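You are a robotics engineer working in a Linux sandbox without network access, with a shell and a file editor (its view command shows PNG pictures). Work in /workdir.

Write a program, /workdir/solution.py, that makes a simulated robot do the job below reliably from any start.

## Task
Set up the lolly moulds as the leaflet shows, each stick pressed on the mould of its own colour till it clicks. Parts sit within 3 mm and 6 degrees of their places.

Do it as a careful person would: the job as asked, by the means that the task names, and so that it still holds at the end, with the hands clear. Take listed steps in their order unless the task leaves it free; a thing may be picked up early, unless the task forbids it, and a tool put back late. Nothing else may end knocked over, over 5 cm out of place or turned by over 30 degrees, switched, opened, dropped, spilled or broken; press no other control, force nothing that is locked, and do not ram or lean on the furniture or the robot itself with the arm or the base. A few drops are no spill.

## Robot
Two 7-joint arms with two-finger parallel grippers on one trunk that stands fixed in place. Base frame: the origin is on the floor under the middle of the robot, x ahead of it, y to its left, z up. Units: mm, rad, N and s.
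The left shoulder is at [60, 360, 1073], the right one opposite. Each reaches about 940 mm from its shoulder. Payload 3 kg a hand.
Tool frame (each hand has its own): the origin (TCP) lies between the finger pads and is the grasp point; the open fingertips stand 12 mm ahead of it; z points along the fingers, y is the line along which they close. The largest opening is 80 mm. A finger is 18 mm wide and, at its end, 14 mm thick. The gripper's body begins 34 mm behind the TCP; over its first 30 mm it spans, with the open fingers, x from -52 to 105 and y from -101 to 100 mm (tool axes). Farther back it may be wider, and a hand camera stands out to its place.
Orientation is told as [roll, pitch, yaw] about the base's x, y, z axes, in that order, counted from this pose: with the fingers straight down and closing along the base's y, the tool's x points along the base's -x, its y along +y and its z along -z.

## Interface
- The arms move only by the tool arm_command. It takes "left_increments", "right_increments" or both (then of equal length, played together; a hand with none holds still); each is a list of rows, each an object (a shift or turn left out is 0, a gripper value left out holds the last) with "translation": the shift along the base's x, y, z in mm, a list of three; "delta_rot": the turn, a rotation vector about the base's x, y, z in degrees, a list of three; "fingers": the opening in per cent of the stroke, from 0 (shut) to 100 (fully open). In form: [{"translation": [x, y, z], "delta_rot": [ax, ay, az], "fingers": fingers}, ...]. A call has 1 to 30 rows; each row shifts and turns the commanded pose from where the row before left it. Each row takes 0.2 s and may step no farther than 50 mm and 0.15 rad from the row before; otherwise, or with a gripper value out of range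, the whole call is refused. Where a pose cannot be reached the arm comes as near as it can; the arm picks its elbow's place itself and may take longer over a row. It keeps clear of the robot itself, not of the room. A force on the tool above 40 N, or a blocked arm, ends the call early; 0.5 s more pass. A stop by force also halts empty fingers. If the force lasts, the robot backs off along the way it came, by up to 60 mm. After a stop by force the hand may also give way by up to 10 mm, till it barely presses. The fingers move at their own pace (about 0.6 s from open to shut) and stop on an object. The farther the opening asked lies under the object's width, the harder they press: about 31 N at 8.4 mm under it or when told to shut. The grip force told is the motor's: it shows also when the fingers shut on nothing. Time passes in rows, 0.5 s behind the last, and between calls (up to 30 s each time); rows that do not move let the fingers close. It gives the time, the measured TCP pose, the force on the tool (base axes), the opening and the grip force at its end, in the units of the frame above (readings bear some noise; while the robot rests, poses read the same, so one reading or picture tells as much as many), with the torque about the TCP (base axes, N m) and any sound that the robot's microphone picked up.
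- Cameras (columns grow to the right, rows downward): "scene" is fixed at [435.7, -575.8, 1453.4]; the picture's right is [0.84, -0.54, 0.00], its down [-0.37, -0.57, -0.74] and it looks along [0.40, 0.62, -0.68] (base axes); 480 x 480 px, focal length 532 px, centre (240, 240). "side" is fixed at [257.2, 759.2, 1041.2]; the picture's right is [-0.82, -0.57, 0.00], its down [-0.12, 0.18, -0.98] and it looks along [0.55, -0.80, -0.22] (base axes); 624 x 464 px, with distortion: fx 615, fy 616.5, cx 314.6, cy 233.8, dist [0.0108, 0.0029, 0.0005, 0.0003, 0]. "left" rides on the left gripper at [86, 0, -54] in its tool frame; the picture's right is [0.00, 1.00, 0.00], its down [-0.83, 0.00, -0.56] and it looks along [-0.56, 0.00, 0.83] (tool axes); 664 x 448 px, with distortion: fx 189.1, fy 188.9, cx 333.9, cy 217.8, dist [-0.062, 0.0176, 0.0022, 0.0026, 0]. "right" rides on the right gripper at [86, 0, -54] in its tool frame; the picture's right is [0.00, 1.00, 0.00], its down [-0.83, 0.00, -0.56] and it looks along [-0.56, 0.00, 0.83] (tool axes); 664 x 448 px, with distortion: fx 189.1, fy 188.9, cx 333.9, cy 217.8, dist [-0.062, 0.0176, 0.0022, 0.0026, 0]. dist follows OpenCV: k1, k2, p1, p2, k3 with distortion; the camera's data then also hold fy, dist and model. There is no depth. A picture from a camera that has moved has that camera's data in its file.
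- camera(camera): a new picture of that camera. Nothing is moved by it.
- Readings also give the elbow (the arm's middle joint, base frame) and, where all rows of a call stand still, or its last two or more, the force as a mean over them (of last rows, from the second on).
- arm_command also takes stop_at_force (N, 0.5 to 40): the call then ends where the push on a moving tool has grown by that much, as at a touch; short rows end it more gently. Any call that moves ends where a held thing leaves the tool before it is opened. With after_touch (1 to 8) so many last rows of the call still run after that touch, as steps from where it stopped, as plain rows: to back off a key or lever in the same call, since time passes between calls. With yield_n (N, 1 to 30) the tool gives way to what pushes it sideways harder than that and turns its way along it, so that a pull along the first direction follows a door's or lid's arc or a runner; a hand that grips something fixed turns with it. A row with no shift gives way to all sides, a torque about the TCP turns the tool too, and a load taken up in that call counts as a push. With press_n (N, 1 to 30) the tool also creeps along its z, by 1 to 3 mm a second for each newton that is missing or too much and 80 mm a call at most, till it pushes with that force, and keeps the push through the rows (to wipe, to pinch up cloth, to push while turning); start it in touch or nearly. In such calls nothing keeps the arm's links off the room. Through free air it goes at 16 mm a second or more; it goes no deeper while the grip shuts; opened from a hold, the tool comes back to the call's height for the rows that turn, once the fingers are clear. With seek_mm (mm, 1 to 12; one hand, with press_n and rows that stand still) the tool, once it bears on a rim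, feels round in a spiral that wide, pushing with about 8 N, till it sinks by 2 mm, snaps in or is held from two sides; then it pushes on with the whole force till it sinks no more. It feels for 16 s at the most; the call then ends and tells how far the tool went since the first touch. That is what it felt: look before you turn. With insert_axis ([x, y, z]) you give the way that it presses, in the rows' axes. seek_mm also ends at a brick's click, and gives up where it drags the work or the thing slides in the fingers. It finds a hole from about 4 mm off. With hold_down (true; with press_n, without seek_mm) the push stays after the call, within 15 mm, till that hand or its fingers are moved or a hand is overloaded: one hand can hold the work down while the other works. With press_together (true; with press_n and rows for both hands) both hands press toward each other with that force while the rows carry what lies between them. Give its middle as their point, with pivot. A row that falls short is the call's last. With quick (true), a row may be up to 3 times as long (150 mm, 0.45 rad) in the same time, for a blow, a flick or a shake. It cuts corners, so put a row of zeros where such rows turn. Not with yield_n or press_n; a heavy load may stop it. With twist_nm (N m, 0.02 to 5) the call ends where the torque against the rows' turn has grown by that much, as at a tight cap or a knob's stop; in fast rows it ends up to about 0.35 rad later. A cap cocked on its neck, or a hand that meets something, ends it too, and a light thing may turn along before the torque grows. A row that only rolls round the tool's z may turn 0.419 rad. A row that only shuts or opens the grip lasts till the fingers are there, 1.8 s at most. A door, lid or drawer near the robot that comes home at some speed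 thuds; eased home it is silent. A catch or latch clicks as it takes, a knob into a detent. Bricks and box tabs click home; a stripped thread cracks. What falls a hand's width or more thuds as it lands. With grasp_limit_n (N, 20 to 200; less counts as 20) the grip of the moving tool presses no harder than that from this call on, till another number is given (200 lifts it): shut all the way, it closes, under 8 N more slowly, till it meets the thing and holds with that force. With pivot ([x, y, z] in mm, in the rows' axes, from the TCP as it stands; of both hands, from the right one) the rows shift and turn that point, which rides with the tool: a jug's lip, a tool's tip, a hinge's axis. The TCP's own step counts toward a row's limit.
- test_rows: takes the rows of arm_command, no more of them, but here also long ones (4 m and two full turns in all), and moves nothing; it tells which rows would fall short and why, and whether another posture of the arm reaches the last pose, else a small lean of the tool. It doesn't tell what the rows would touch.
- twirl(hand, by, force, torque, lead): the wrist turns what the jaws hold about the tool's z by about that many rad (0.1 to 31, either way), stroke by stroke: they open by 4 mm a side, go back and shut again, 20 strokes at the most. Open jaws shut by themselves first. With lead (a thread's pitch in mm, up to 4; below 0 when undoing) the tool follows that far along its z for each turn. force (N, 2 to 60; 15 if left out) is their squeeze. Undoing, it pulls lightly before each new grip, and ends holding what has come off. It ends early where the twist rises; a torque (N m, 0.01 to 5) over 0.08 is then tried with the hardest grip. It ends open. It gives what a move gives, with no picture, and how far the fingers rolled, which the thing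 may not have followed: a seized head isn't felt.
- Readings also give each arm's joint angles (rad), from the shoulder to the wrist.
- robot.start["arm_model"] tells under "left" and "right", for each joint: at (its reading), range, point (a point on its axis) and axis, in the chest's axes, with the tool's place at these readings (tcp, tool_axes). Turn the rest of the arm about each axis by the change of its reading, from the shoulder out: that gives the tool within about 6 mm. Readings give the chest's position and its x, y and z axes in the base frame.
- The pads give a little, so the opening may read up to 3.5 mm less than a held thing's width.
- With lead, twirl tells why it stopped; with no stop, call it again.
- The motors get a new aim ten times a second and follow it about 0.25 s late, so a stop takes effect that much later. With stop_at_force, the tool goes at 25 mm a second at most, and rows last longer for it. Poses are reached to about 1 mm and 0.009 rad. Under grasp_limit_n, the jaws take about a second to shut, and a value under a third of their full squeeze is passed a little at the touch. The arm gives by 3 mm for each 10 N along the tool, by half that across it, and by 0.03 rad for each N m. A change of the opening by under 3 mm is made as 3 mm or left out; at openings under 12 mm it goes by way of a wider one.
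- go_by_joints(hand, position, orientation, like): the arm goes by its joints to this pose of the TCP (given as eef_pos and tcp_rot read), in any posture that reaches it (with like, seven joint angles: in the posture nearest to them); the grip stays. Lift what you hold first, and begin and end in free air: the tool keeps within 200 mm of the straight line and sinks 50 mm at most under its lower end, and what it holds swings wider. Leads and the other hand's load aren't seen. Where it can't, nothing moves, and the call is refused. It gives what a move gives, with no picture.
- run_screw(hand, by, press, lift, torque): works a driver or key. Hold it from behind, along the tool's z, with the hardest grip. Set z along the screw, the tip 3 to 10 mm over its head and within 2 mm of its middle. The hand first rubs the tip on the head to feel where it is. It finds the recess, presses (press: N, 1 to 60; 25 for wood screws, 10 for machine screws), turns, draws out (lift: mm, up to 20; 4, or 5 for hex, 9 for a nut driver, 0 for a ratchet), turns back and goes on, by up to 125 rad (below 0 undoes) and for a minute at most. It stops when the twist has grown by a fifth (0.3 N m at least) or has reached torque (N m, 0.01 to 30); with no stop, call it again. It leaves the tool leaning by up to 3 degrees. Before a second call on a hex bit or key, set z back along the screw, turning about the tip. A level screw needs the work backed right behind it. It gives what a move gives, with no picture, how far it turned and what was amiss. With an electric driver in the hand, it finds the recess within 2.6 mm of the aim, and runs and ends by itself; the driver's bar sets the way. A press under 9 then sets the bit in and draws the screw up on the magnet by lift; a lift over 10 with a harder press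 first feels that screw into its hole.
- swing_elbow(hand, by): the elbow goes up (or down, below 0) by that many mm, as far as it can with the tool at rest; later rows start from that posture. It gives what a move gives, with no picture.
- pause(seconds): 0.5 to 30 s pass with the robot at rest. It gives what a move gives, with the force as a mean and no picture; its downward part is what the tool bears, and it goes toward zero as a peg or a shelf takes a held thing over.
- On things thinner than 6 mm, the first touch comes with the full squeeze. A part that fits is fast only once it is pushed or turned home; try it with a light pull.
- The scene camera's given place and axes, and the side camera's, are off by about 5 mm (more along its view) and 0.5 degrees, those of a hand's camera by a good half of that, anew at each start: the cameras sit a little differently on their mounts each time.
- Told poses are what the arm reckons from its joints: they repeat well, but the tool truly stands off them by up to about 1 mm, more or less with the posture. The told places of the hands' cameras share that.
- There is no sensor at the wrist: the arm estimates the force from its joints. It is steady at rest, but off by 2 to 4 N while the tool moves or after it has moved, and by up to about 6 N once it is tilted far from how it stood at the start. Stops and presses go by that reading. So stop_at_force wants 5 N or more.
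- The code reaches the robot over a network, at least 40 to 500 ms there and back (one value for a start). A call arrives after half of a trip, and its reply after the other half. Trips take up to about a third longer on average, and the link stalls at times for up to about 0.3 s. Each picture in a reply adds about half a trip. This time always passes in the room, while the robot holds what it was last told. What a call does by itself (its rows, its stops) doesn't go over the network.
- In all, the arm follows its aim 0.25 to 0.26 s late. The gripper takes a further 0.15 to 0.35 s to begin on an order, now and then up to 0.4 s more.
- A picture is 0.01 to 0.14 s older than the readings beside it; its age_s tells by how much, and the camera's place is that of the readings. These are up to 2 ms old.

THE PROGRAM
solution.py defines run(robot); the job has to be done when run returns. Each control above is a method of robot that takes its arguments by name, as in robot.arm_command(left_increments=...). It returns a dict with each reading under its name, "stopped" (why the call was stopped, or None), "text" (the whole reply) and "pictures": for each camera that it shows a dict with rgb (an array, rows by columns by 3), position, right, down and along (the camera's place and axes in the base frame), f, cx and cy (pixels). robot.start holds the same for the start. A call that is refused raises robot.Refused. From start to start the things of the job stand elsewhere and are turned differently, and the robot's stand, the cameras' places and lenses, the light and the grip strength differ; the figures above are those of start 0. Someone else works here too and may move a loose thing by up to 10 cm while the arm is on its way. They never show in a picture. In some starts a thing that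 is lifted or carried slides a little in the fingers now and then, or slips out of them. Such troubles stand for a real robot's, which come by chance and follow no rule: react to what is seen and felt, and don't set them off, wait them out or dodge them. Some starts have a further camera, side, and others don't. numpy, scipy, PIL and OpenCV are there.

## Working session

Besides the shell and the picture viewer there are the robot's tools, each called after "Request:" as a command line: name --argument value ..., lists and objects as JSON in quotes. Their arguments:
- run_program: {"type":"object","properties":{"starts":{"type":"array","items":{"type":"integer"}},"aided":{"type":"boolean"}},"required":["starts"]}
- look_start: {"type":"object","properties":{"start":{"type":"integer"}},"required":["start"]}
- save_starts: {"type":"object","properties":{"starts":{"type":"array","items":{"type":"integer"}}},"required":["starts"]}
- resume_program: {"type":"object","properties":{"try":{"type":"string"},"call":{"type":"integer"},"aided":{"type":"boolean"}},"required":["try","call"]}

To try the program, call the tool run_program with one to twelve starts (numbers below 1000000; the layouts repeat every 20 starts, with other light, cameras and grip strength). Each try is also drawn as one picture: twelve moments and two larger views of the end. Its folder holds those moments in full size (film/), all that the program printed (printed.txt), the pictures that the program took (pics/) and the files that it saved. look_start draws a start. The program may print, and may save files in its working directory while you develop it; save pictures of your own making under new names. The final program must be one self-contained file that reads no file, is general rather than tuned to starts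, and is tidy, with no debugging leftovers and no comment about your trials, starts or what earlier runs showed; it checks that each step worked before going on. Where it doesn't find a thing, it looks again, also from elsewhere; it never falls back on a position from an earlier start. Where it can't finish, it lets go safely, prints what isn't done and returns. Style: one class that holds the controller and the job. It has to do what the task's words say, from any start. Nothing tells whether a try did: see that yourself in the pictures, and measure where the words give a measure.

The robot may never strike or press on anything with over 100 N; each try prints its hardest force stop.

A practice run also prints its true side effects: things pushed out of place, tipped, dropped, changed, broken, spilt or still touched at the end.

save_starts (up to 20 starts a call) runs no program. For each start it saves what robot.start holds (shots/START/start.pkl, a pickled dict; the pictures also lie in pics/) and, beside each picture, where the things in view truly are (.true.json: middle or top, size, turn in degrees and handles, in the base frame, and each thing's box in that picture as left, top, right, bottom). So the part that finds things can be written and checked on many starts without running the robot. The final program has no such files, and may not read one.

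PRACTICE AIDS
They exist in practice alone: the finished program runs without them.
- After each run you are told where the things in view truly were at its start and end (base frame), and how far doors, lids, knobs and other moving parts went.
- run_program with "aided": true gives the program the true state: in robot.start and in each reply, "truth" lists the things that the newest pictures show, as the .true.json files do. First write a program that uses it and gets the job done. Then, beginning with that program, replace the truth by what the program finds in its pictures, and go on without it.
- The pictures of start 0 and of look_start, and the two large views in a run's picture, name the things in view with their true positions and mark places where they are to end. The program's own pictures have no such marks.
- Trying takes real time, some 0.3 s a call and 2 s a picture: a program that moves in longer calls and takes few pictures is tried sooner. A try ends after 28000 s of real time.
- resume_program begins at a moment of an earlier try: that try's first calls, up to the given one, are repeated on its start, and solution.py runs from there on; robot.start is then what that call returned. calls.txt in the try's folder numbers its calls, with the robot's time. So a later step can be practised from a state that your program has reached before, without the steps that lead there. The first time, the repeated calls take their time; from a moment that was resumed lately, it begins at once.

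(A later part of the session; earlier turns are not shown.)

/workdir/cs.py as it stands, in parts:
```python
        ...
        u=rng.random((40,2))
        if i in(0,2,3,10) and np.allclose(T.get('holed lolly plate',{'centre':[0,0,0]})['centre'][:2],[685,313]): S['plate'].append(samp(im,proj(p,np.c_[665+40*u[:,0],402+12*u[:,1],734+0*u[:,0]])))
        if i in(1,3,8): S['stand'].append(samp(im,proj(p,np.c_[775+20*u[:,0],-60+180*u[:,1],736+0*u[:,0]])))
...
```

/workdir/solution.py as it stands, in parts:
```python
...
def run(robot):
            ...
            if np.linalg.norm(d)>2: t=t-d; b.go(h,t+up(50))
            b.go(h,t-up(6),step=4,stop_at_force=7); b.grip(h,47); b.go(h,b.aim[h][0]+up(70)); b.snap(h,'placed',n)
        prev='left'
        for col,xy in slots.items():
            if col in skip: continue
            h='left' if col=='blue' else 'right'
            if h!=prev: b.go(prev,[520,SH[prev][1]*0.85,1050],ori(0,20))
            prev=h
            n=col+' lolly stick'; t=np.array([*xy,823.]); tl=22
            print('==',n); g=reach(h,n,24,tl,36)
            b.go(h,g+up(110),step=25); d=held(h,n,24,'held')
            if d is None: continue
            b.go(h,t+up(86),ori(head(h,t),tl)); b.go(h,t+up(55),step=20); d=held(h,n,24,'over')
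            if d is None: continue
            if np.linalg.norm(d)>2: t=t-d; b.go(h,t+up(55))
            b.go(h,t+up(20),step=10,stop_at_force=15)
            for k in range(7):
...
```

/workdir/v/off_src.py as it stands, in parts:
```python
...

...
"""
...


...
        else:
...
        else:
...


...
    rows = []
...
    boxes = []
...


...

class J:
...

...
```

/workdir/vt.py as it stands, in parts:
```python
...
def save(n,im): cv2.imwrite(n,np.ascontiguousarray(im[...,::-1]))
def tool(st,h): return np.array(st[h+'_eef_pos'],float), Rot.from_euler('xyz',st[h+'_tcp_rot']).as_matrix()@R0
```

View /workdir/v/a.png

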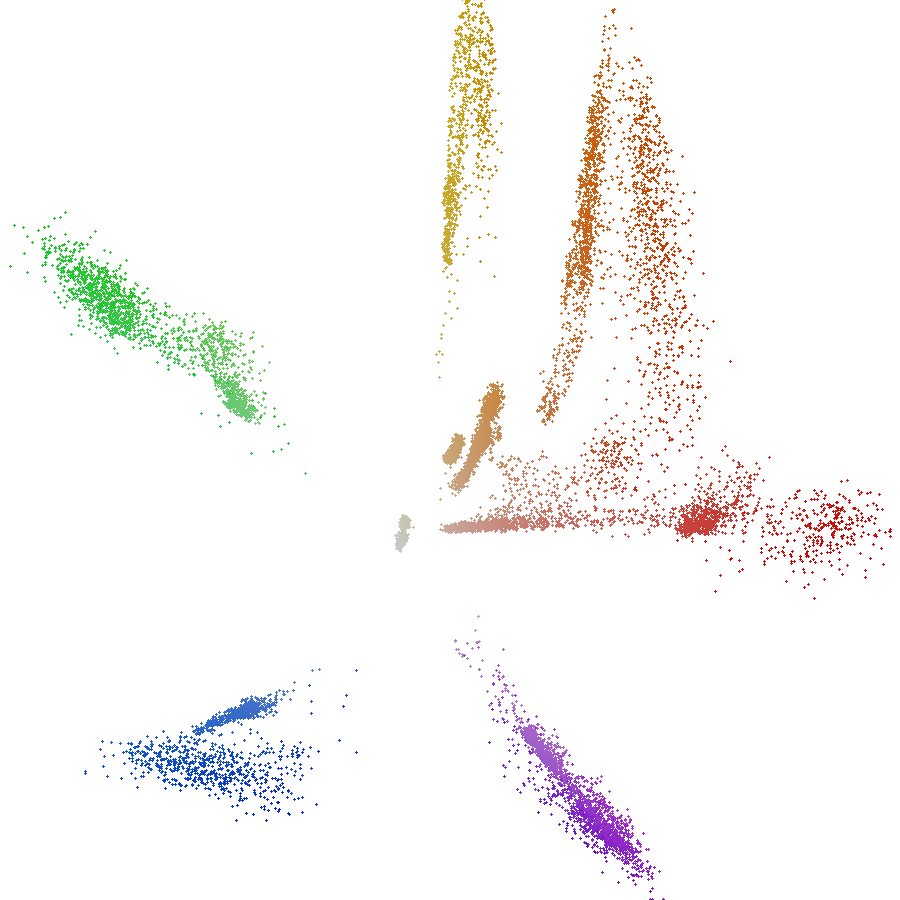

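```bash
mkdir -p /workdir/src && cd /workdir && cat > src/a_head.py <<'E'
"""Set up the lolly moulds as the leaflet shows.

Every part is found by fitting a model of its shape to the pictures of the hand cameras.
Units are mm and N; angles are in degrees unless a name says otherwise.
"""
from types import SimpleNamespace as Record

import cv2
import numpy as np
from scipy import ndimage
from scipy.spatial.transform import Rotation

UP = np.array([0.0, 0.0, 1.0])
FINGERS_DOWN = np.diag([-1.0, 1.0, -1.0])
SIDE = {"left": 1, "right": -1}
SHOULDER = {hand: np.array([60.0, 360.0 * side, 1073.0]) for hand, side in SIDE.items()}
WRIST = np.array([-88.0, 0.0, -207.0])  # in the tool frame
ARM_LENGTH = 706.0  # shoulder to wrist, with the elbow still a little bent

# A paint is a region of the plane (log red/green, log green/blue): all a*x + b*y + c > 0.
PAINTS = {
    "red": [(8, 0, -4.8), (4, -10, 0)],
    "orange": [(14, -0.7, -5.7), (-4, 10, 0)],
    "yellow": [(0, 6, -4.1), (-14, 1.0, 4.2), (8, 0, 0.4)],
    "green": [(-6, 0, -1.0), (0, 6, -0.8)],
    "blue": [(-6, 0, -0.6), (0, -6, -1.0)],
    "purple": [(6, 0, -0.8), (0, -6, -1.1)],
    "white": [(-14, 0, 1.5), (20, 0, 1.2), (0, -10, 2.2), (0, 30, -1.8)],
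    "grey": [(-14, 0, 1.4), (20, 0, 1.6), (0, -10, 1.8), (0, 15, 1.8)],
}
COLOURS = list(PAINTS)[:6]

# Shapes are made of (form, x, y, bottom, top, a, b): a box has the half sides a and b,
# a cone or a hole has the radius a at its bottom and b at its top.
SLOTS = [(x, y) for x in (36.0, -36.0) for y in (-63.0, 0.0, 63.0)]  # back row first
POSTS = [(x, y) for x in (55.0, -55.0) for y in (-100.0, 100.0)]
SHAPES = {
    "mould": [("cone", 0, 0, 0, 66, 13.5, 19.0), ("hole", 0, 0, 4, 66, 10.3, 15.5)],
    "stick": [("cone", 0, 0, 0, 3, 21.5, 21.5), ("cone", 0, 0, 3, 33, 9, 9),
              ("cone", 0, 0, -5, 0, 14.5, 14.5), ("cone", 0, 0, -42, -5, 3.3, 3.3)],
    "plate": [("box", 0, 0, 0, 4, 67, 112), ("box", 0, 0, 4, 28, 7, 25)]
    + [("hole", x, y, 0, 4, 17.2, 17.2) for x, y in SLOTS]
    + [("hole", x, y, 0, 4, 4.8, 4.8) for x, y in POSTS],
    "stand": [("box", 0, 0, 0, 8, 67, 112)]
    + [("cone", x, y, 8, 36, 7, 7) for x, y in POSTS]
    + [("cone", x, y, 36, 50, 3.5, 3.5) for x, y in POSTS],
}


def unit(v):
    return v / np.maximum(np.linalg.norm(v, axis=-1, keepdims=True), 1e-9)


def turn(vector):
    """The rotation matrix of a rotation vector in degrees."""
    return Rotation.from_rotvec(vector, degrees=True).as_matrix()


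def turn_of(matrix):
    return Rotation.from_matrix(matrix).as_rotvec(degrees=True)


def angle_between(a, b):
    return np.degrees(np.arccos(np.clip(np.sum(unit(a) * unit(b), axis=-1), -1, 1)))


def depth_in(shape, points):
    """How deep the points lie in a shape; outside it, about minus their distance."""
    depth = np.full(points.shape[:-1], -np.inf)
    for form, x, y, bottom, top, a, b in shape:
        dx, dy, z = points[..., 0] - x, points[..., 1] - y, points[..., 2]
        if form == "box":
            wall = np.minimum(a - abs(dx), b - abs(dy))
        else:
            wall = a + (b - a) * np.clip((z - bottom) / (top - bottom), 0, 1) - np.hypot(dx, dy)
        if form == "hole":
            depth = np.minimum(depth, np.maximum(-wall, bottom - 1 - z))
        else:
            depth = np.maximum(depth, np.minimum(wall, np.minimum(z - bottom, top - z)))
    return depth


def edges_of(shape, facets, spacing):
    """Points on a shape's convex edges, each with its two faces. Round walls count as facets."""
    rows = []
    for form, x, y, bottom, top, a, b in shape:
        levels = ((bottom, a, -UP), (top, b, UP))
        if form == "box":
            for out in np.array([[1.0, 0, 0], [-1, 0, 0], [0, 1, 0], [0, -1, 0]]):
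                along = np.cross(UP, out)
                half = abs(along @ [a, b, 0])
                count = max(1, round(2 * half / spacing))
                for s in (np.arange(count) + 0.5) * 2 * half / count - half:
                    for z, _, cap in levels:
                        place = [x, y, z] + out * [a, b, 0] + along * s
                        rows.append((place, along, cap, out, 2 * half / count, False))
            continue
        count = facets if b > 8 else facets // 3
        slope, step = (b - a) / (top - bottom), 360 / count
        sign = -1 if form == "hole" else 1
        for k in range(count):
            out, before, after = (turn(UP * step * (k + d))[:, 0] for d in (0, -0.5, 0.5))
            for z, radius, cap in levels:
                rows.append(([x, y, z] + out * radius, np.cross(UP, out), cap,
                             sign * unit(out - slope * UP), radius * np.radians(step), sign < 0))
            pieces = round((top - bottom) / spacing) if form == "cone" else 0
            for s in (np.arange(pieces) + 0.5) / max(pieces, 1):
                place = [x, y, bottom + s * (top - bottom)] + out * (a + s * (b - a))
                rows.append((place, unit(UP + slope * out), unit(before - slope * UP),
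                             unit(after - slope * UP), (top - bottom) / pieces, False))
    place, along, face, wall, length, in_hole = (np.array(column) for column in zip(*rows))
    out = unit(face + wall)
    keep = depth_in(shape, place - out) > 0
    for beside in (out, out + 2 * (face - wall), out - 2 * (face - wall)):
        keep &= depth_in(shape, place + 0.5 * beside) < 0
    return Record(place=place[keep], along=along[keep], face=face[keep], wall=wall[keep],
                  out=out[keep], length=length[keep], in_hole=in_hole[keep])


def hand_boxes(opening):
    """The hand as boxes (low corner, high corner) in the tool frame; the fingers come first."""
    half = opening / 2
    boxes = []
    for low, high in (((-9, half, -14), (9, half + 14, 12)),
                      ((-12, half + 3, -34), (12, half + 30, -14))):
        boxes += [(low, high), ((low[0], -high[1], low[2]), (high[0], -low[1], high[2]))]
    return np.array(boxes + [((-26, -101, -110), (32, 101, -34)), ((-52, -20, -110), (0, 20, -44)),
                             ((0, -45, -110), (105, 45, -34)), ((-135, -55, -260), (50, 55, -110))],
                    dtype=float)


def corners_of(boxes):
    picks = np.array(np.meshgrid([0, 1], [0, 1], [0, 1])).reshape(3, 8).T
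    return boxes[:, picks, [0, 1, 2]]

E
cat > src/c_vision.py <<'E'
    # ------------------------------------------------------------------ pictures

    def make_view(self, hand, picture, tool, opening):
        """Prepare a hand camera's picture: white balance, chroma and what the hand hides."""
        rgb = picture["rgb"].astype(np.float32)
        body = rgb[385:440, 150:520].reshape(-1, 3)
        body = body[body.max(1) < 250]
        if len(body) > 2000:
            white = np.median(body / np.maximum(body.mean(1, keepdims=True), 1), axis=0)
            self.whites[hand].append(white)
        rgb /= np.median(self.whites[hand] or [np.ones(3)], axis=0).astype(np.float32)
        log = np.log(cv2.GaussianBlur(rgb, (0, 0), 0.8) + 6)
        view = Record(hand=hand, picture=picture, tool=tool, paints={}, bright=log.max(2),
                      rgb=cv2.GaussianBlur(rgb, (0, 0), 0.6), chroma=-np.diff(log, axis=2))
        hidden = np.zeros(rgb.shape[:2], np.uint8)
        hidden[366:] = hidden[:2] = hidden[:, :2] = hidden[:, -2:] = 1
        for corners in corners_of(hand_boxes(opening)[:4]):
            pixels = self.project(view, corners @ tool[1].T + tool[0])
            cv2.fillConvexPoly(hidden, cv2.convexHull(np.int32(np.round(pixels))), 1)
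        view.clear = 1 - cv2.dilate(hidden, np.ones((5, 5), np.uint8)).astype(np.float32)
        return view

    def camera_pose(self, view):
        """The camera's place and axes (as rows), corrected for how it sits on its mount."""
        picture = view.picture
        shift, twist = self.mounts[view.hand]
        axes = twist @ np.array([picture["right"], picture["down"], picture["along"]])
        return picture["position"] - shift @ axes, axes

    def project(self, view, points):
        place, axes = self.camera_pose(view)
        local = (points - place.astype(points.dtype)) @ axes.T.astype(points.dtype)
        depth = np.maximum(local[..., 2], 1)
        x, y = (np.clip(local[..., k] / depth, -4, 4) for k in (0, 1))
        picture = view.picture
        k1, k2, p1, p2, k3 = map(float, picture.get("dist", np.zeros(5)))
        r2 = x * x + y * y
        radial = np.where(r2 < 7, 1 + r2 * (k1 + r2 * (k2 + r2 * k3)), 2)
        u = x * radial + 2 * p1 * x * y + p2 * (r2 + 2 * x * x)
        v = y * radial + p1 * (r2 + 2 * y * y) + 2 * p2 * x * y
        return np.stack([picture["f"] * u + picture["cx"],
                         picture.get("fy", picture["f"]) * v + picture["cy"]], axis=-1)

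    @staticmethod
    def sample(image, pixels):
        """The image's values at any array of pixel places; 0 outside of it."""
        flat = np.clip(pixels, -9, 9999).astype(np.float32).reshape(-1, 2)
        grid = np.pad(flat, ((0, -len(flat) % 256 + 256), (0, 0))).reshape(-1, 256, 2)
        values = cv2.remap(image, grid, None, cv2.INTER_LINEAR).reshape(-1, *image.shape[2:])
        return values[:len(flat)].reshape(pixels.shape[:-1] + image.shape[2:])

    @staticmethod
    def painted(view, paint):
        """For each pixel, how surely (0 to 1) it shows this paint."""
        if paint not in view.paints:
            x, y = view.chroma[..., 0], view.chroma[..., 1]
            margin = np.min([a * x + b * y + c for a, b, c in PAINTS[paint]], axis=0)
            if paint not in COLOURS:
                margin = np.minimum(margin, 4 * (view.bright - 3.9))
            view.paints[paint] = np.clip(margin + 0.5, 0, 1).astype(np.float32)
        return view.paints[paint]

    # ------------------------------------------------------------------ fitting shapes

    def outline(self, part, view):
        """The part's edge points that this view should show, and which of them are creases."""
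        edges = self.fine[part.kind]
        eye = self.camera_pose(view)[0]
        sight = unit((eye - part.pos) @ part.rot - edges.place)
        face, wall = ((sight * normals).sum(1) > 0 for normals in (edges.face, edges.wall))
        crease = face & wall & edges.in_hole & (part.kind == "mould")
        chosen = np.flatnonzero((face != wall) | crease)
        points = edges.place[chosen] @ part.rot.T + part.pos
        in_view = self.sample(view.clear, self.project(view, points)) > 0.9
        chosen, points = chosen[in_view], points[in_view]
        start = points + 0.4 * edges.out[chosen] @ part.rot.T
        rays = start[:, None] + unit(eye - points)[:, None] * np.arange(0.5, 150, 2.0)[:, None]
        free = np.ones(len(chosen), bool)
        for other in [part] + [p for p in self.parts.values() if p.seen and p.name != part.name]:
            size = 150 if other.kind in ("plate", "stand") else 80
            near = np.flatnonzero((((rays[:, ::8] - other.pos) ** 2).sum(2) < size ** 2).any(1))
            depth = depth_in(SHAPES[other.kind], (rays[near] - other.pos) @ other.rot)
            free[near[depth.max(1, initial=-9) > (0.1 if other is part else -0.7)]] = False
        return chosen[free], crease[chosen[free]]

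    def find_edges(self, part, view, chosen, crease, reach):
        """Search across each outline point for the part's edge, up to reach pixels away."""
        edges = self.fine[part.kind]
        here, ahead, outside = (
            self.project(view, (edges.place[chosen] + shift) @ part.rot.T + part.pos)
            for shift in (0, edges.along[chosen],
                          np.where(crease[:, None], edges.wall[chosen], edges.out[chosen])))
        normal = unit(ahead - here)[:, ::-1] * [1, -1]
        normal *= np.sign(((outside - here) * normal).sum(1))[:, None]
        steps = np.arange(-reach - 2.5, reach + 2.6, 0.5)
        line = here[:, None] + normal[:, None] * steps[:, None]
        rgb, paint, clear = (self.sample(image, line) for image in
                             (view.rgb, self.painted(view, part.paint), view.clear))
        drop = rgb[:, 4:-6] - rgb[:, 6:-4]
        slope = np.linalg.norm(drop, axis=2)
        inner, outer = np.maximum(paint[:, :-10], paint[:, 2:-8]), paint[:, 10:]
        darker = drop.sum(2) > 0
        same_paint = np.where(darker, 0.25 if part.kind == "plate" else 0.0, 0.0)
        fitting = np.where(crease[:, None], inner * darker, inner * np.maximum(1 - outer, same_paint))
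        merit = fitting * clear[:, 10:] * np.sqrt(slope) * np.exp(-0.5 * (steps[5:-5] / reach) ** 2)
        peak = (slope[:, 1:-1] >= slope[:, :-2]) & (slope[:, 1:-1] > slope[:, 2:])
        best, row = np.argmax(merit[:, 1:-1] * peak, axis=1) + 1, np.arange(len(chosen))
        low, top, high = (slope[row, best + d] for d in (-1, 0, 1))
        offset = steps[5:-5][best] + 0.25 * (high - low) / np.maximum(2 * top - low - high, 1e-3)
        weight = peak[row, best - 1] * np.clip(2 * fitting[row, best] - 0.2, 0, 1)
        weight *= np.clip(top / 8 - 0.3, 0, 1) * clear[row, best + 10]
        middle = len(steps) // 2
        telling = crease | (paint[:, middle - 4] * paint[:, middle + 5] < 0.6) | (weight > 0.3)
        return Record(normal=normal, offset=np.clip(offset, -reach, reach), weight=weight,
                      telling=telling)

    def refine(self, parts, views, priors, reaches=(6, 4, 3, 2, 2), mount=None):
        """Fit the parts' poses, and if a hand is named its camera's mount, to the edges in view.

        A prior is (position, rotation, axes, spreads of shift and turn along these axes).
        Each part is told how many edge points were due and what share of them was found.
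        """
        size = 6 * len(parts) + 6
        due = {}
        for number, reach in enumerate(reaches):
            matrix, vector = np.eye(size) * 1e-6, np.zeros(size)
            for k, (part, (pos, rot, axes, spreads)) in enumerate(zip(parts, priors)):
                own = np.arange(6 * k, 6 * k + 6)
                frame = np.kron(np.eye(2), axes)
                stiffness = frame @ np.diag(1 / np.square(spreads)) @ frame.T
                matrix[np.ix_(own, own)] += stiffness
                vector[own] += stiffness @ np.r_[pos - part.pos, turn_of(rot @ part.rot.T)]
                found = part.due = 0
                for v, view in enumerate(views):
                    if number % 2 == 0:
                        due[k, v] = self.outline(part, view)
                    chosen, crease = due[k, v]
                    if len(chosen) < 4:
                        continue
                    edge = self.find_edges(part, view, chosen, crease, reach)
                    found += ((edge.weight > 0.2) & (abs(edge.offset) < 1.2)).sum()
                    part.due += edge.telling.sum()
                    arm = self.fine[part.kind].place[chosen] @ part.rot.T
                    eye, camera = self.camera_pose(view)
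                    pixels = self.project(view, (arm + part.pos)[:, None] + np.eye(4, 3, -1) * 0.1)
                    pull = ((pixels[:, 1:] - pixels[:, :1]) * edge.normal[:, None]).sum(2) * 10
                    lever = np.cross(arm + part.pos - eye, pull)
                    slopes = np.c_[pull, np.radians(np.cross(arm, pull)),
                                   pull @ camera.T, np.radians(lever @ camera.T)]
                    weight = edge.weight / (1 + (edge.offset / (0.25 * reach)) ** 2)
                    both = np.r_[own, size - 6:size]
                    matrix[np.ix_(both, both)] += slopes.T @ (slopes * weight[:, None])
                    vector[both] += slopes.T @ (edge.offset * weight)
                part.support = found / max(part.due, 1)
            if mount:
                shift, twist = self.mounts[mount]
                stiffness = 1 / np.square([1, 1, 1, 0.1, 0.1, 0.1])
                matrix[-6:, -6:] += np.diag(stiffness)
                vector[-6:] -= stiffness * np.r_[shift, turn_of(twist)]
                step = np.linalg.solve(matrix, vector)
                self.mounts[mount] = (turn(step[-3:]) @ shift + step[-6:-3], turn(step[-3:]) @ twist)
            else:
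                step = np.linalg.solve(matrix[:-6, :-6], vector[:-6])
            for part, change in zip(parts, step.reshape(-1, 6)):
                part.pos, part.rot = part.pos + change[:3], turn(change[3:]) @ part.rot

E
cat > off.py <<'E'
"""offline harness"""
import pickle,numpy as np,cv2,time
from vt import tool,save
def build():
    src=open('src/a_head.py').read()+'\nclass J:\n'+open('src/c_vision.py').read()
    import os
    if os.path.exists('src/d_search.py'): src+=open('src/d_search.py').read()
    g={}; exec(compile(src,'src','exec'),g); open('v/off_src.py','w').write(src); return g
G=build(); globals().update({k:v for k,v in G.items() if not k.startswith('__')})
_c={}
def new():
    j=J(); j.whites={'left':[],'right':[]}; j.mounts={h:(np.zeros(3),np.eye(3)) for h in SIDE}
    key=repr(SHAPES)
    if key not in _c: _c[key]=({k:edges_of(s,36,6) for k,s in SHAPES.items()},{k:edges_of(s,12,16) for k,s in SHAPES.items()})
    j.fine,j.coarse=_c[key]
    j.parts={}; j.rng=np.random.default_rng(0); j.floor=None
    for n,k,p in [('plate','plate','white'),('stand','stand','grey')]+[(c+' '+k,k,c) for k in('mould','stick') for c in COLOURS]:
        j.parts[n]=Record(name=n,kind=k,paint=p,pos=np.zeros(3),rot=np.eye(3),seen=False,support=0,due=0)
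    return j
def view(j,l):
    h=l['cam']; return j.make_view(h,l['pic'],tool(l['state'],h),l['state'][h+'_width'])
def truth(l):
    T={}
    for t in l['reply'].get('truth',[]):
        n=t['name']; c=np.array(t['centre'],float)
        if n=='holed lolly plate': T['plate']=(c-[0,0,14],turn(UP*(t['yaw']+90)),t)
        elif 'lolly mould' in n and n.split()[0] in COLOURS: T[n.replace('lolly ','')]=(c-[0,0,33],np.eye(3),t)
        elif 'lolly stick' in n: T[n.replace('lolly ','')]=(c+[0,0,4.5],np.eye(3),t)
    T['stand']=(np.array([785,33,730.]),np.eye(3),{'tilt':0})
    return T
def settruth(j,l):
    for n,(p,R,t) in truth(l).items(): q=j.parts[n]; q.pos,q.rot,q.seen=p.copy(),R.copy(),True
def draw(j,v,parts,s=2,reach=2,edges=True):
    im=cv2.resize(v.picture['rgb'],None,fx=s,fy=s,interpolation=cv2.INTER_CUBIC)
    m=cv2.resize(v.clear,None,fx=s,fy=s); im[(m>0.2)&(m<0.8)]=(0,255,255)
    for q in parts:
        ch,cr=j.outline(q,v)
        if len(ch)<4: continue
        e=j.find_edges(q,v,ch,cr,reach); uv=j.project(v,j.fine[q.kind].place[ch]@q.rot.T+q.pos)
        for a,n,o,w in zip(uv,e.normal,e.offset,e.weight):
            c=(0,255,0) if w>0.2 and abs(o)<1.2 else (255,0,255)
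            cv2.circle(im,tuple(np.int32((a*s+(s-1)/2)*16)),16,c,-1,cv2.LINE_AA,4)
    return im
def up(q,s=(50,50,50,.02,.02,30)): return (q.pos.copy(),q.rot.copy(),np.eye(3),np.array(s,float))
E
cat > t1.py <<'E'
from off import *
import sys
for s in range(1,13):
    L=pickle.load(open(f'runs/007_start{s}/log.pkl','rb'))
    j=new()
    for h,idx in (('left',[0,1,2,3]),('right',[5,6,7,8])):
        V=[view(j,L[i]) for i in idx]
        for i in range(9): settruth(j,L[i])
        P=list(j.parts.values()); t0=time.time()
        P=[q for q in P if q.kind=='stand' or (q.kind=='stick')==(h=='right')]
        T={q.name:q.pos.copy() for q in P}
        j.refine(P,V,[up(q) for q in P],mount=h,reaches=(6,5,4,3,2,2,2))
        d={k:np.mean([q.pos-T[q.name] for q in P if q.kind==k],0).round(1).tolist() for k in dict.fromkeys(q.kind for q in P)}
        print(s,h[0],j.mounts[h][0].round(1),turn_of(j.mounts[h][1]).round(2),d,'sup',round(min(q.support for q in P),2),round(time.time()-t0,1))
        if s==3 and h=='left': save('v/a.png',np.vstack([draw(j,V[i],P)[:760] for i in (2,3)]))
E
python t1.py
```

```text
1 l [-1.9 -1.8 -1.5] [-0.17  0.36  0.03] {'plate': [0.3, 1.0, 6.3], 'stand': [1.0, 0.1, 3.0], 'mould': [0.7, 0.9, 5.5]} sup 0.71 0.6
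1 r [-2.6 -0.5  0.5] [-0.01 -0.33  0.19] {'stand': [-0.3, -0.2, -4.2], 'stick': [-0.8, -0.2, 0.1]} sup 0.64 0.4
2 l [0.5 1.7 1.3] [-0.18 -0.   -0.18] {'plate': [-0.1, -0.1, 1.3], 'stand': [0.1, -1.3, -2.3], 'mould': [0.2, -0.6, 0.2]} sup 0.67 0.5
2 r [-0.1 -1.7  0.4] [ 0.15 -0.21  0.09] {'stand': [0.3, 1.5, -2.0], 'stick': [0.8, 0.8, 1.1]} sup 0.74 0.4
3 l [1.  1.1 1.4] [-0.07  0.07 -0.07] {'plate': [1.0, -1.2, 1.6], 'stand': [0.9, -2.0, -2.0], 'mould': [1.1, -1.8, 0.9]} sup 0.73 0.6
3 r [1.  0.2 2.2] [ 0.11 -0.1   0.2 ] {'stand': [-0.8, 2.1, -2.0], 'stick': [0.1, 1.9, 1.2]} sup 0.71 0.4
4 l [-2.2 -0.7  0.1] [-0.01  0.06 -0.07] {'plate': [1.0, 2.6, 5.2], 'stand': [1.8, 1.9, 2.1], 'mould': [1.1, 2.5, 4.9]} sup 0.74 0.6
4 r [1.1 3.4 1.6] [-0.08  0.21  0.18] {'stand': [1.0, -0.8, -1.7], 'stick': [0.7, -0.8, 2.1]} sup 0.73 0.4
5 l [-2.  -0.9 -0.3] [-0.04 -0.01 -0.09] {'plate': [1.2, 1.6, 8.6], 'stand': [1.4, 0.4, 5.2], 'mould': [1.5, 1.1, 7.3]} sup 0.65 0.6
5 r [ 0.3 -0.1  1.6] [-0.03 -0.15  0.07] {'stand': [-0.9, 0.7, -3.3], 'stick': [-1.3, 0.8, 0.4]} sup 0.72 0.5
6 l [-1.8 -0.8  1.8] [ 0.01  0.4  -0.29] {'plate': [-0.5, 0.6, 3.4], 'stand': [0.9, 0.1, 0.4], 'mould': [0.1, 0.9, 1.8]} sup 0.64 0.6
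6 r [-1.5  1.6 -0.1] [-0.22 -0.06 -0.02] {'stand': [-1.1, 0.8, -2.3], 'stick': [-0.9, 0.4, 1.6]} sup 0.74 0.4
7 l [-1.2 -1.2  0.8] [0.06 0.06 0.1 ] {'plate': [1.2, -0.2, 1.6], 'stand': [1.3, -1.0, -1.5], 'mould': [1.4, -0.6, 0.8]} sup 0.72 0.6
7 r [ 1.7 -0.8  0.6] [ 0.02 -0.4   0.06] {'stand': [0.2, -0.2, -1.0], 'stick': [-0.3, -0.9, 1.3]} sup 0.72 0.4
8 l [-1.7  0.3  0.3] [-0.17  0.37 -0.17] {'plate': [0.4, -0.0, 4.4], 'stand': [1.2, -1.0, 1.5], 'mould': [0.8, -0.2, 3.2]} sup 0.54 0.6
8 r [2.8 2.7 0.8] [-0.19 -0.06 -0.26] {'stand': [-0.1, -0.0, 2.9], 'stick': [0.1, -0.7, 4.5]} sup 0.68 0.4
9 l [-3.7 -2.4  1.3] [ 0.1  -0.03  0.09] {'plate': [-1.1, 1.3, -1.2], 'stand': [-0.4, 0.4, -4.8], 'mould': [-0.7, 1.2, -2.7]} sup 0.72 0.6
9 r [ 0.9 -1.3  1.3] [ 0.16 -0.25  0.14] {'stand': [0.4, 1.1, -0.5], 'stick': [0.8, 0.5, 2.2]} sup 0.71 0.5
10 l [-0.9  1.2  2. ] [-0.08  0.11  0.22] {'plate': [0.3, -0.4, -0.3], 'stand': [0.2, -0.8, -3.8], 'mould': [0.3, -0.9, -1.3]} sup 0.68 0.6
10 r [-0.2  2.3  2.3] [-0.03 -0.1   0.24] {'stand': [-0.2, 2.0, -2.5], 'stick': [0.1, 1.8, 0.7]} sup 0.74 0.5
11 l [-1.4  0.6  0.4] [-0.12 -0.   -0.07] {'plate': [0.9, 1.1, 2.5], 'stand': [1.7, -0.1, -0.6], 'mould': [1.4, 0.9, 1.6]} sup 0.72 0.6
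11 r [-1.1  1.5  1.2] [-0.05 -0.1   0.07] {'stand': [0.3, 0.9, -1.9], 'stick': [0.5, 0.3, 1.1]} sup 0.71 0.5
12 l [0.6 1.2 1.6] [ 0.07  0.1  -0.19] {'plate': [0.9, 0.5, 4.9], 'stand': [0.7, -0.2, 1.1], 'mould': [0.8, -0.2, 4.3]} sup 0.67 0.6
12 r [-1.9  2.5 -0.4] [-0.23 -0.16 -0.13] {'stand': [0.9, -2.1, 1.4], 'stick': [0.2, -2.3, 4.0]} sup 0.7 0.5
```

View /workdir/v/a.png

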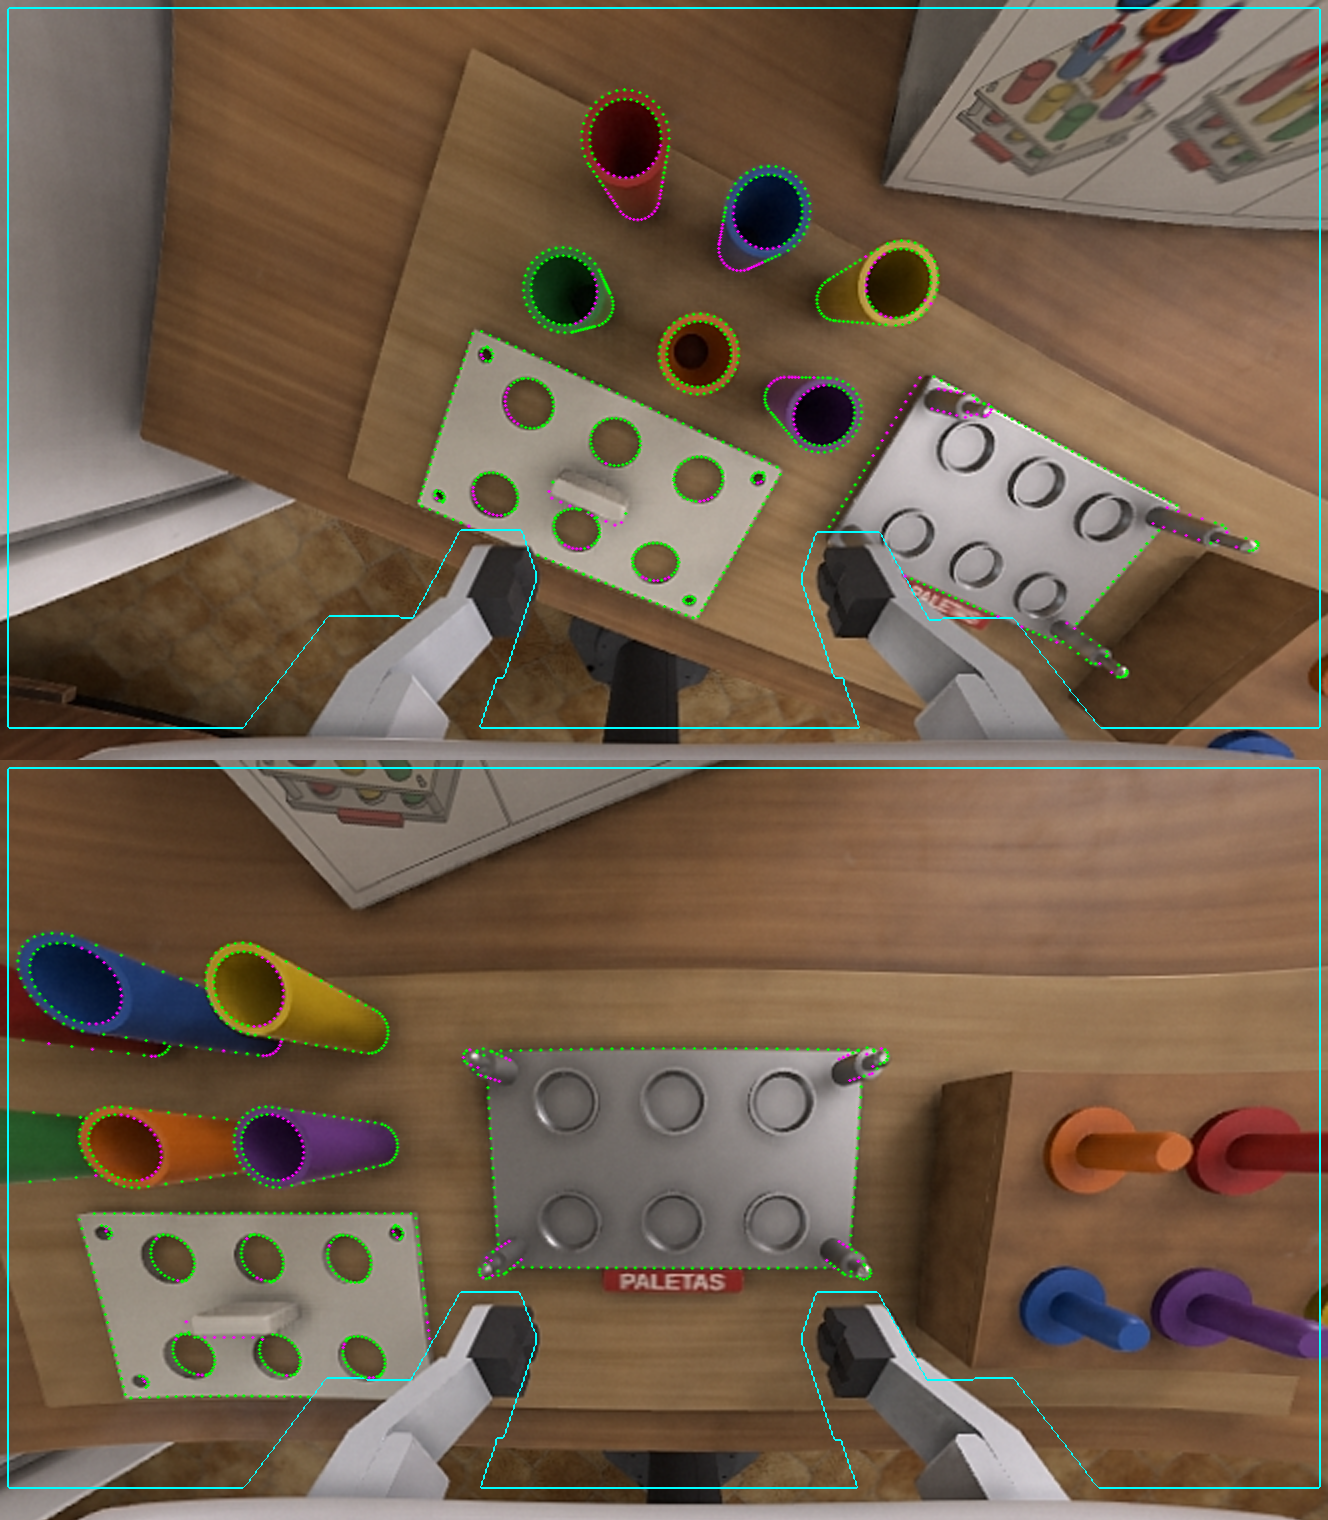

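```bash
cd /workdir && python - <<'E'
s=open('src/c_vision.py').read()
s=s.replace('''        crease = face & wall & edges.in_hole & (part.kind == "mould")
        chosen = np.flatnonzero((face != wall) | crease)
''','''        crease = face & edges.in_hole & (part.kind == "mould")
        if part.kind in FLAT:  # their walls mirror the wood: only the top's edges are sharp
            chosen = np.flatnonzero(face & ~wall & (edges.place[:, 2] == SHAPES[part.kind][0][4]))
        else:
            chosen = np.flatnonzero((face != wall) | crease)
''').replace('other.kind in ("plate", "stand")','other.kind in FLAT')
open('src/c_vision.py','w').write(s)
s=open('src/a_head.py').read()
s=s.replace('''

def unit(v)''','''FLAT = ("plate", "stand")


def unit(v)''',1)
open('src/a_head.py','w').write(s)
E
cat > t2.py <<'E'
from off import *
import scipy.sparse as sp, scipy.sparse.linalg as sl, collections
cols={}; prior={}
def col(k,s):
    if k not in cols: cols[k]=len(cols); prior[k]=s
    return cols[k]
R=[];C=[];Vv=[];Y=[];Wt=[];GR=[]; n=0; M={}
for s in (1,3,5,6,9,10,11,12):
    L=pickle.load(open(f'runs/007_start{s}/log.pkl','rb'))
    j=new()
    for h,idx in (('left',[0,1,2,3]),('right',[5,6,7,8])):
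        V=[view(j,L[i]) for i in idx]
        for i in range(9): settruth(j,L[i])
        P=[q for q in j.parts.values() if q.kind!='stand' and (q.kind=='stick')==(h=='right')]
        j.refine(P,V,[up(q,(.1,.1,.1,.01,.01,.01)) for q in P],mount=h,reaches=(6,5,4,3,2,2,2))
    for i,l in enumerate(L):
        settruth(j,l); T=truth(l)
        if l['tag'] not in('survey','pre','at','placed'): continue
        v=view(j,l); eye,cam=j.camera_pose(v)
        for nme,q in j.parts.items():
            if nme not in T or T[nme][2]['tilt']>0.6 or np.linalg.norm(q.pos-eye)>400: continue
            if q.kind=='stand' and i>10: continue
            if q.kind=='mould' and q.pos[2]>733 or q.kind=='stick' and q.pos[2]>790: continue
            ch,cr=j.outline(q,v)
            if len(ch)<10: continue
            e=j.find_edges(q,v,ch,cr,3); E_=j.fine[q.kind]; pl=E_.place[ch]; arm=pl@q.rot.T
            px=j.project(v,(arm+q.pos)[:,None]+np.eye(4,3,-1)*.1); pull=((px[:,1:]-px[:,:1])*e.normal[:,None]).sum(2)*10
            lev=np.radians(np.cross(arm+q.pos-eye,pull)); pl_=pull@q.rot
            for a in np.flatnonzero(e.weight>0.4):
                k=ch[a]; limb=abs(E_.along[k,2])>0.5; w=E_.wall[k]*[1,1,0]; w=unit(E_.out[k]*[1,1,0]); f=[]
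                if q.kind in FLAT:
                    if E_.in_hole[k]:
                        big=abs(pl[a,1])<90; g=(q.kind,'hole' if big else 'post')
                        f+=[((g,'x'),pl_[a,0]*np.sign(pl[a,0]),3),((g,'y'),pl_[a,1]*np.sign(pl[a,1])*(abs(pl[a,1])>30),3)]
                    else: g=(q.kind,'x' if abs(w[0])>.5 else 'y')
                    f+=[(((q.kind,q.pos[2]>750),'z'),pl_[a,2],3)]
                else:
                    z=pl[a,2]; r=np.hypot(*pl[a,:2])
                    g=(q.kind,'limb',int(z//17) if q.kind=='mould' else int(round(r))) if limb else (q.kind,int(z),int(round(r)))
                    if not limb: f+=[(((q.kind,int(z)),'z'),pl_[a,2],3)]
                f+=[((g,'out'),pl_[a]@w,3),(((q.kind,bool(cr[a])),'px'),1,1)]
                f+=[(('m',s,l['cam'],b),x,3 if b<3 else .3) for b,x in enumerate(np.r_[pull[a]@cam.T,lev[a]@cam.T])]
                f+=[(('v',s,i,b),x,.3 if b<3 else .03) for b,x in enumerate(np.r_[pull[a],lev[a]])]
                f+=[(('p',s,nme,tuple(q.pos.round()),b),x,.3) for b,x in enumerate(pull[a,:2])]
                for key,x,sg in f: R.append(n);C.append(col(key,sg));Vv.append(x)
                Y.append(e.offset[a]);Wt.append(e.weight[a]);GR.append(g);n+=1
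    M[s]=dict(j.mounts)
A=sp.csr_matrix((Vv,(R,C)));Y=np.array(Y);Wt=np.array(Wt);r=Y*0
D=sp.diags([1/prior[k]**2 for k in cols])
for it in range(5):
    w=Wt/(1+(r/.4)**2); x=sl.spsolve((A.T@sp.diags(w)@A+D).tocsc(),A.T@(w*Y)); r=Y-A@x
print(n,'mad',np.median(abs(r))*1.48)
cnt=np.diff(A.tocsc().indptr)
for k in sorted([k for k in cols if k[0] not in('m','v','p')],key=str): print(k,round(x[cols[k]],2),cnt[cols[k]])
print('view sd',[round(np.std([x[c] for k,c in cols.items() if k[0]=='v' and k[-1]==b]),3) for b in range(6)])
for s in M:
    for h in SIDE:
        d=np.array([x[cols['m',s,h,b]] for b in range(6)]); sh,tw=M[s][h]; M[s][h]=(turn(d[3:])@sh+d[:3],turn(d[3:])@tw); print(s,h,M[s][h][0].round(1),turn_of(M[s][h][1]).round(2))
pickle.dump(M,open('v/mounts.pkl','wb'))
E
time python t2.py
```

```text
114153 mad 0.24386731760029248
(('mould', 'limb', 0), 'out') 0.13 2610
(('mould', 'limb', 1), 'out') 0.08 2918
(('mould', 'limb', 2), 'out') 0.05 2157
(('mould', 'limb', 3), 'out') 0.02 3210
(('mould', 0), 'z') 1.93 5482
(('mould', 0, 13), 'out') 0.35 834
(('mould', 0, 14), 'out') 0.31 4648
(('mould', 66), 'z') 0.98 31818
(('mould', 66, 15), 'out') -0.22 4327
(('mould', 66, 16), 'out') -0.23 15233
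(('mould', 66, 19), 'out') 0.11 12258
(('mould', False), 'px') 0.04 28635
(('mould', True), 'px') 0.26 19560
(('plate', 'hole'), 'out') -0.34 13905
(('plate', 'hole'), 'x') -0.04 13905
(('plate', 'hole'), 'y') 0.02 13905
(('plate', 'post'), 'out') 0.13 1113
(('plate', 'post'), 'x') -0.94 1113
(('plate', 'post'), 'y') -0.04 1113
(('plate', 'x'), 'out') -0.06 9621
(('plate', 'y'), 'out') -0.02 5335
(('plate', False), 'px') 0.13 29974
(('plate', np.False_), 'z') 1.87 9978
(('plate', np.True_), 'z') 1.99 19996
(('stand', 'x'), 'out') -1.2 3447
(('stand', 'y'), 'out') -1.09 1393
(('stand', False), 'px') 0.25 4840
(('stand', np.False_), 'z') 0.3 4840
(('stick', 'limb', 3), 'out') -0.07 59
(('stick', 'limb', 9), 'out') -0.05 1610
(('stick', -42), 'z') 2.08 140
(('stick', -42, 3), 'out') -0.72 140
(('stick', -5), 'z') 4.73 1498
(('stick', -5, 14), 'out') 4.15 897
(('stick', -5, 15), 'out') 4.14 601
(('stick', 0), 'z') 1.55 11183
(('stick', 0, 21), 'out') -0.11 1717
(('stick', 0, 22), 'out') -0.12 9466
(('stick', 3), 'z') 2.49 10099
(('stick', 3, 21), 'out') -0.0 1322
(('stick', 3, 22), 'out') 0.01 8777
(('stick', 33), 'z') 0.8 6555
(('stick', 33, 9), 'out') -0.92 6555
(('stick', False), 'px') -0.1 31144
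view sd [np.float64(0.158), np.float64(0.165), np.float64(0.135), np.float64(0.009), np.float64(0.007), np.float64(0.008)]
1 left [-2.  -2.1 -6.4] [-0.18  0.27  0.01]
1 right [-2.6 -0.1  3.4] [-0.07 -0.3   0.31]
3 left [ 3.2 -0.   1.3] [-0.11 -0.08 -0.01]
3 right [-0.9  0.   2.9] [ 0.08 -0.04  0.01]
5 left [-2.3 -0.9 -7.3] [ 0.04 -0.13 -0.03]
5 right [-0.8  0.1  3.6] [-0.15 -0.02  0.16]
6 left [-2.4 -1.8  0.1] [-0.19  0.44 -0.42]
6 right [-2.4  2.1  0.4] [-0.33  0.01 -0.03]
9 left [-4.1 -2.7  5. ] [-0.11 -0.09  0.02]
9 right [ 0.1 -1.9  0.3] [ 0.17 -0.17  0.06]
10 left [0.2 0.6 4.4] [-0.15  0.05  0.27]
10 right [-1.9  2.4  3.6] [ 0.08 -0.03  0.12]
11 left [-1.7 -0.2 -0.8] [-0.14 -0.02 -0.13]
11 right [-1.5  1.   1.7] [-0.04 -0.01  0.  ]
12 left [ 1.4  1.2 -1.3] [ 0.11 -0.09 -0.08]
12 right [ 0.5  1.7 -3.3] [-0.47 -0.2   0.01]
real	0m36.002s
user	0m34.372s
sys	0m0.902s
```

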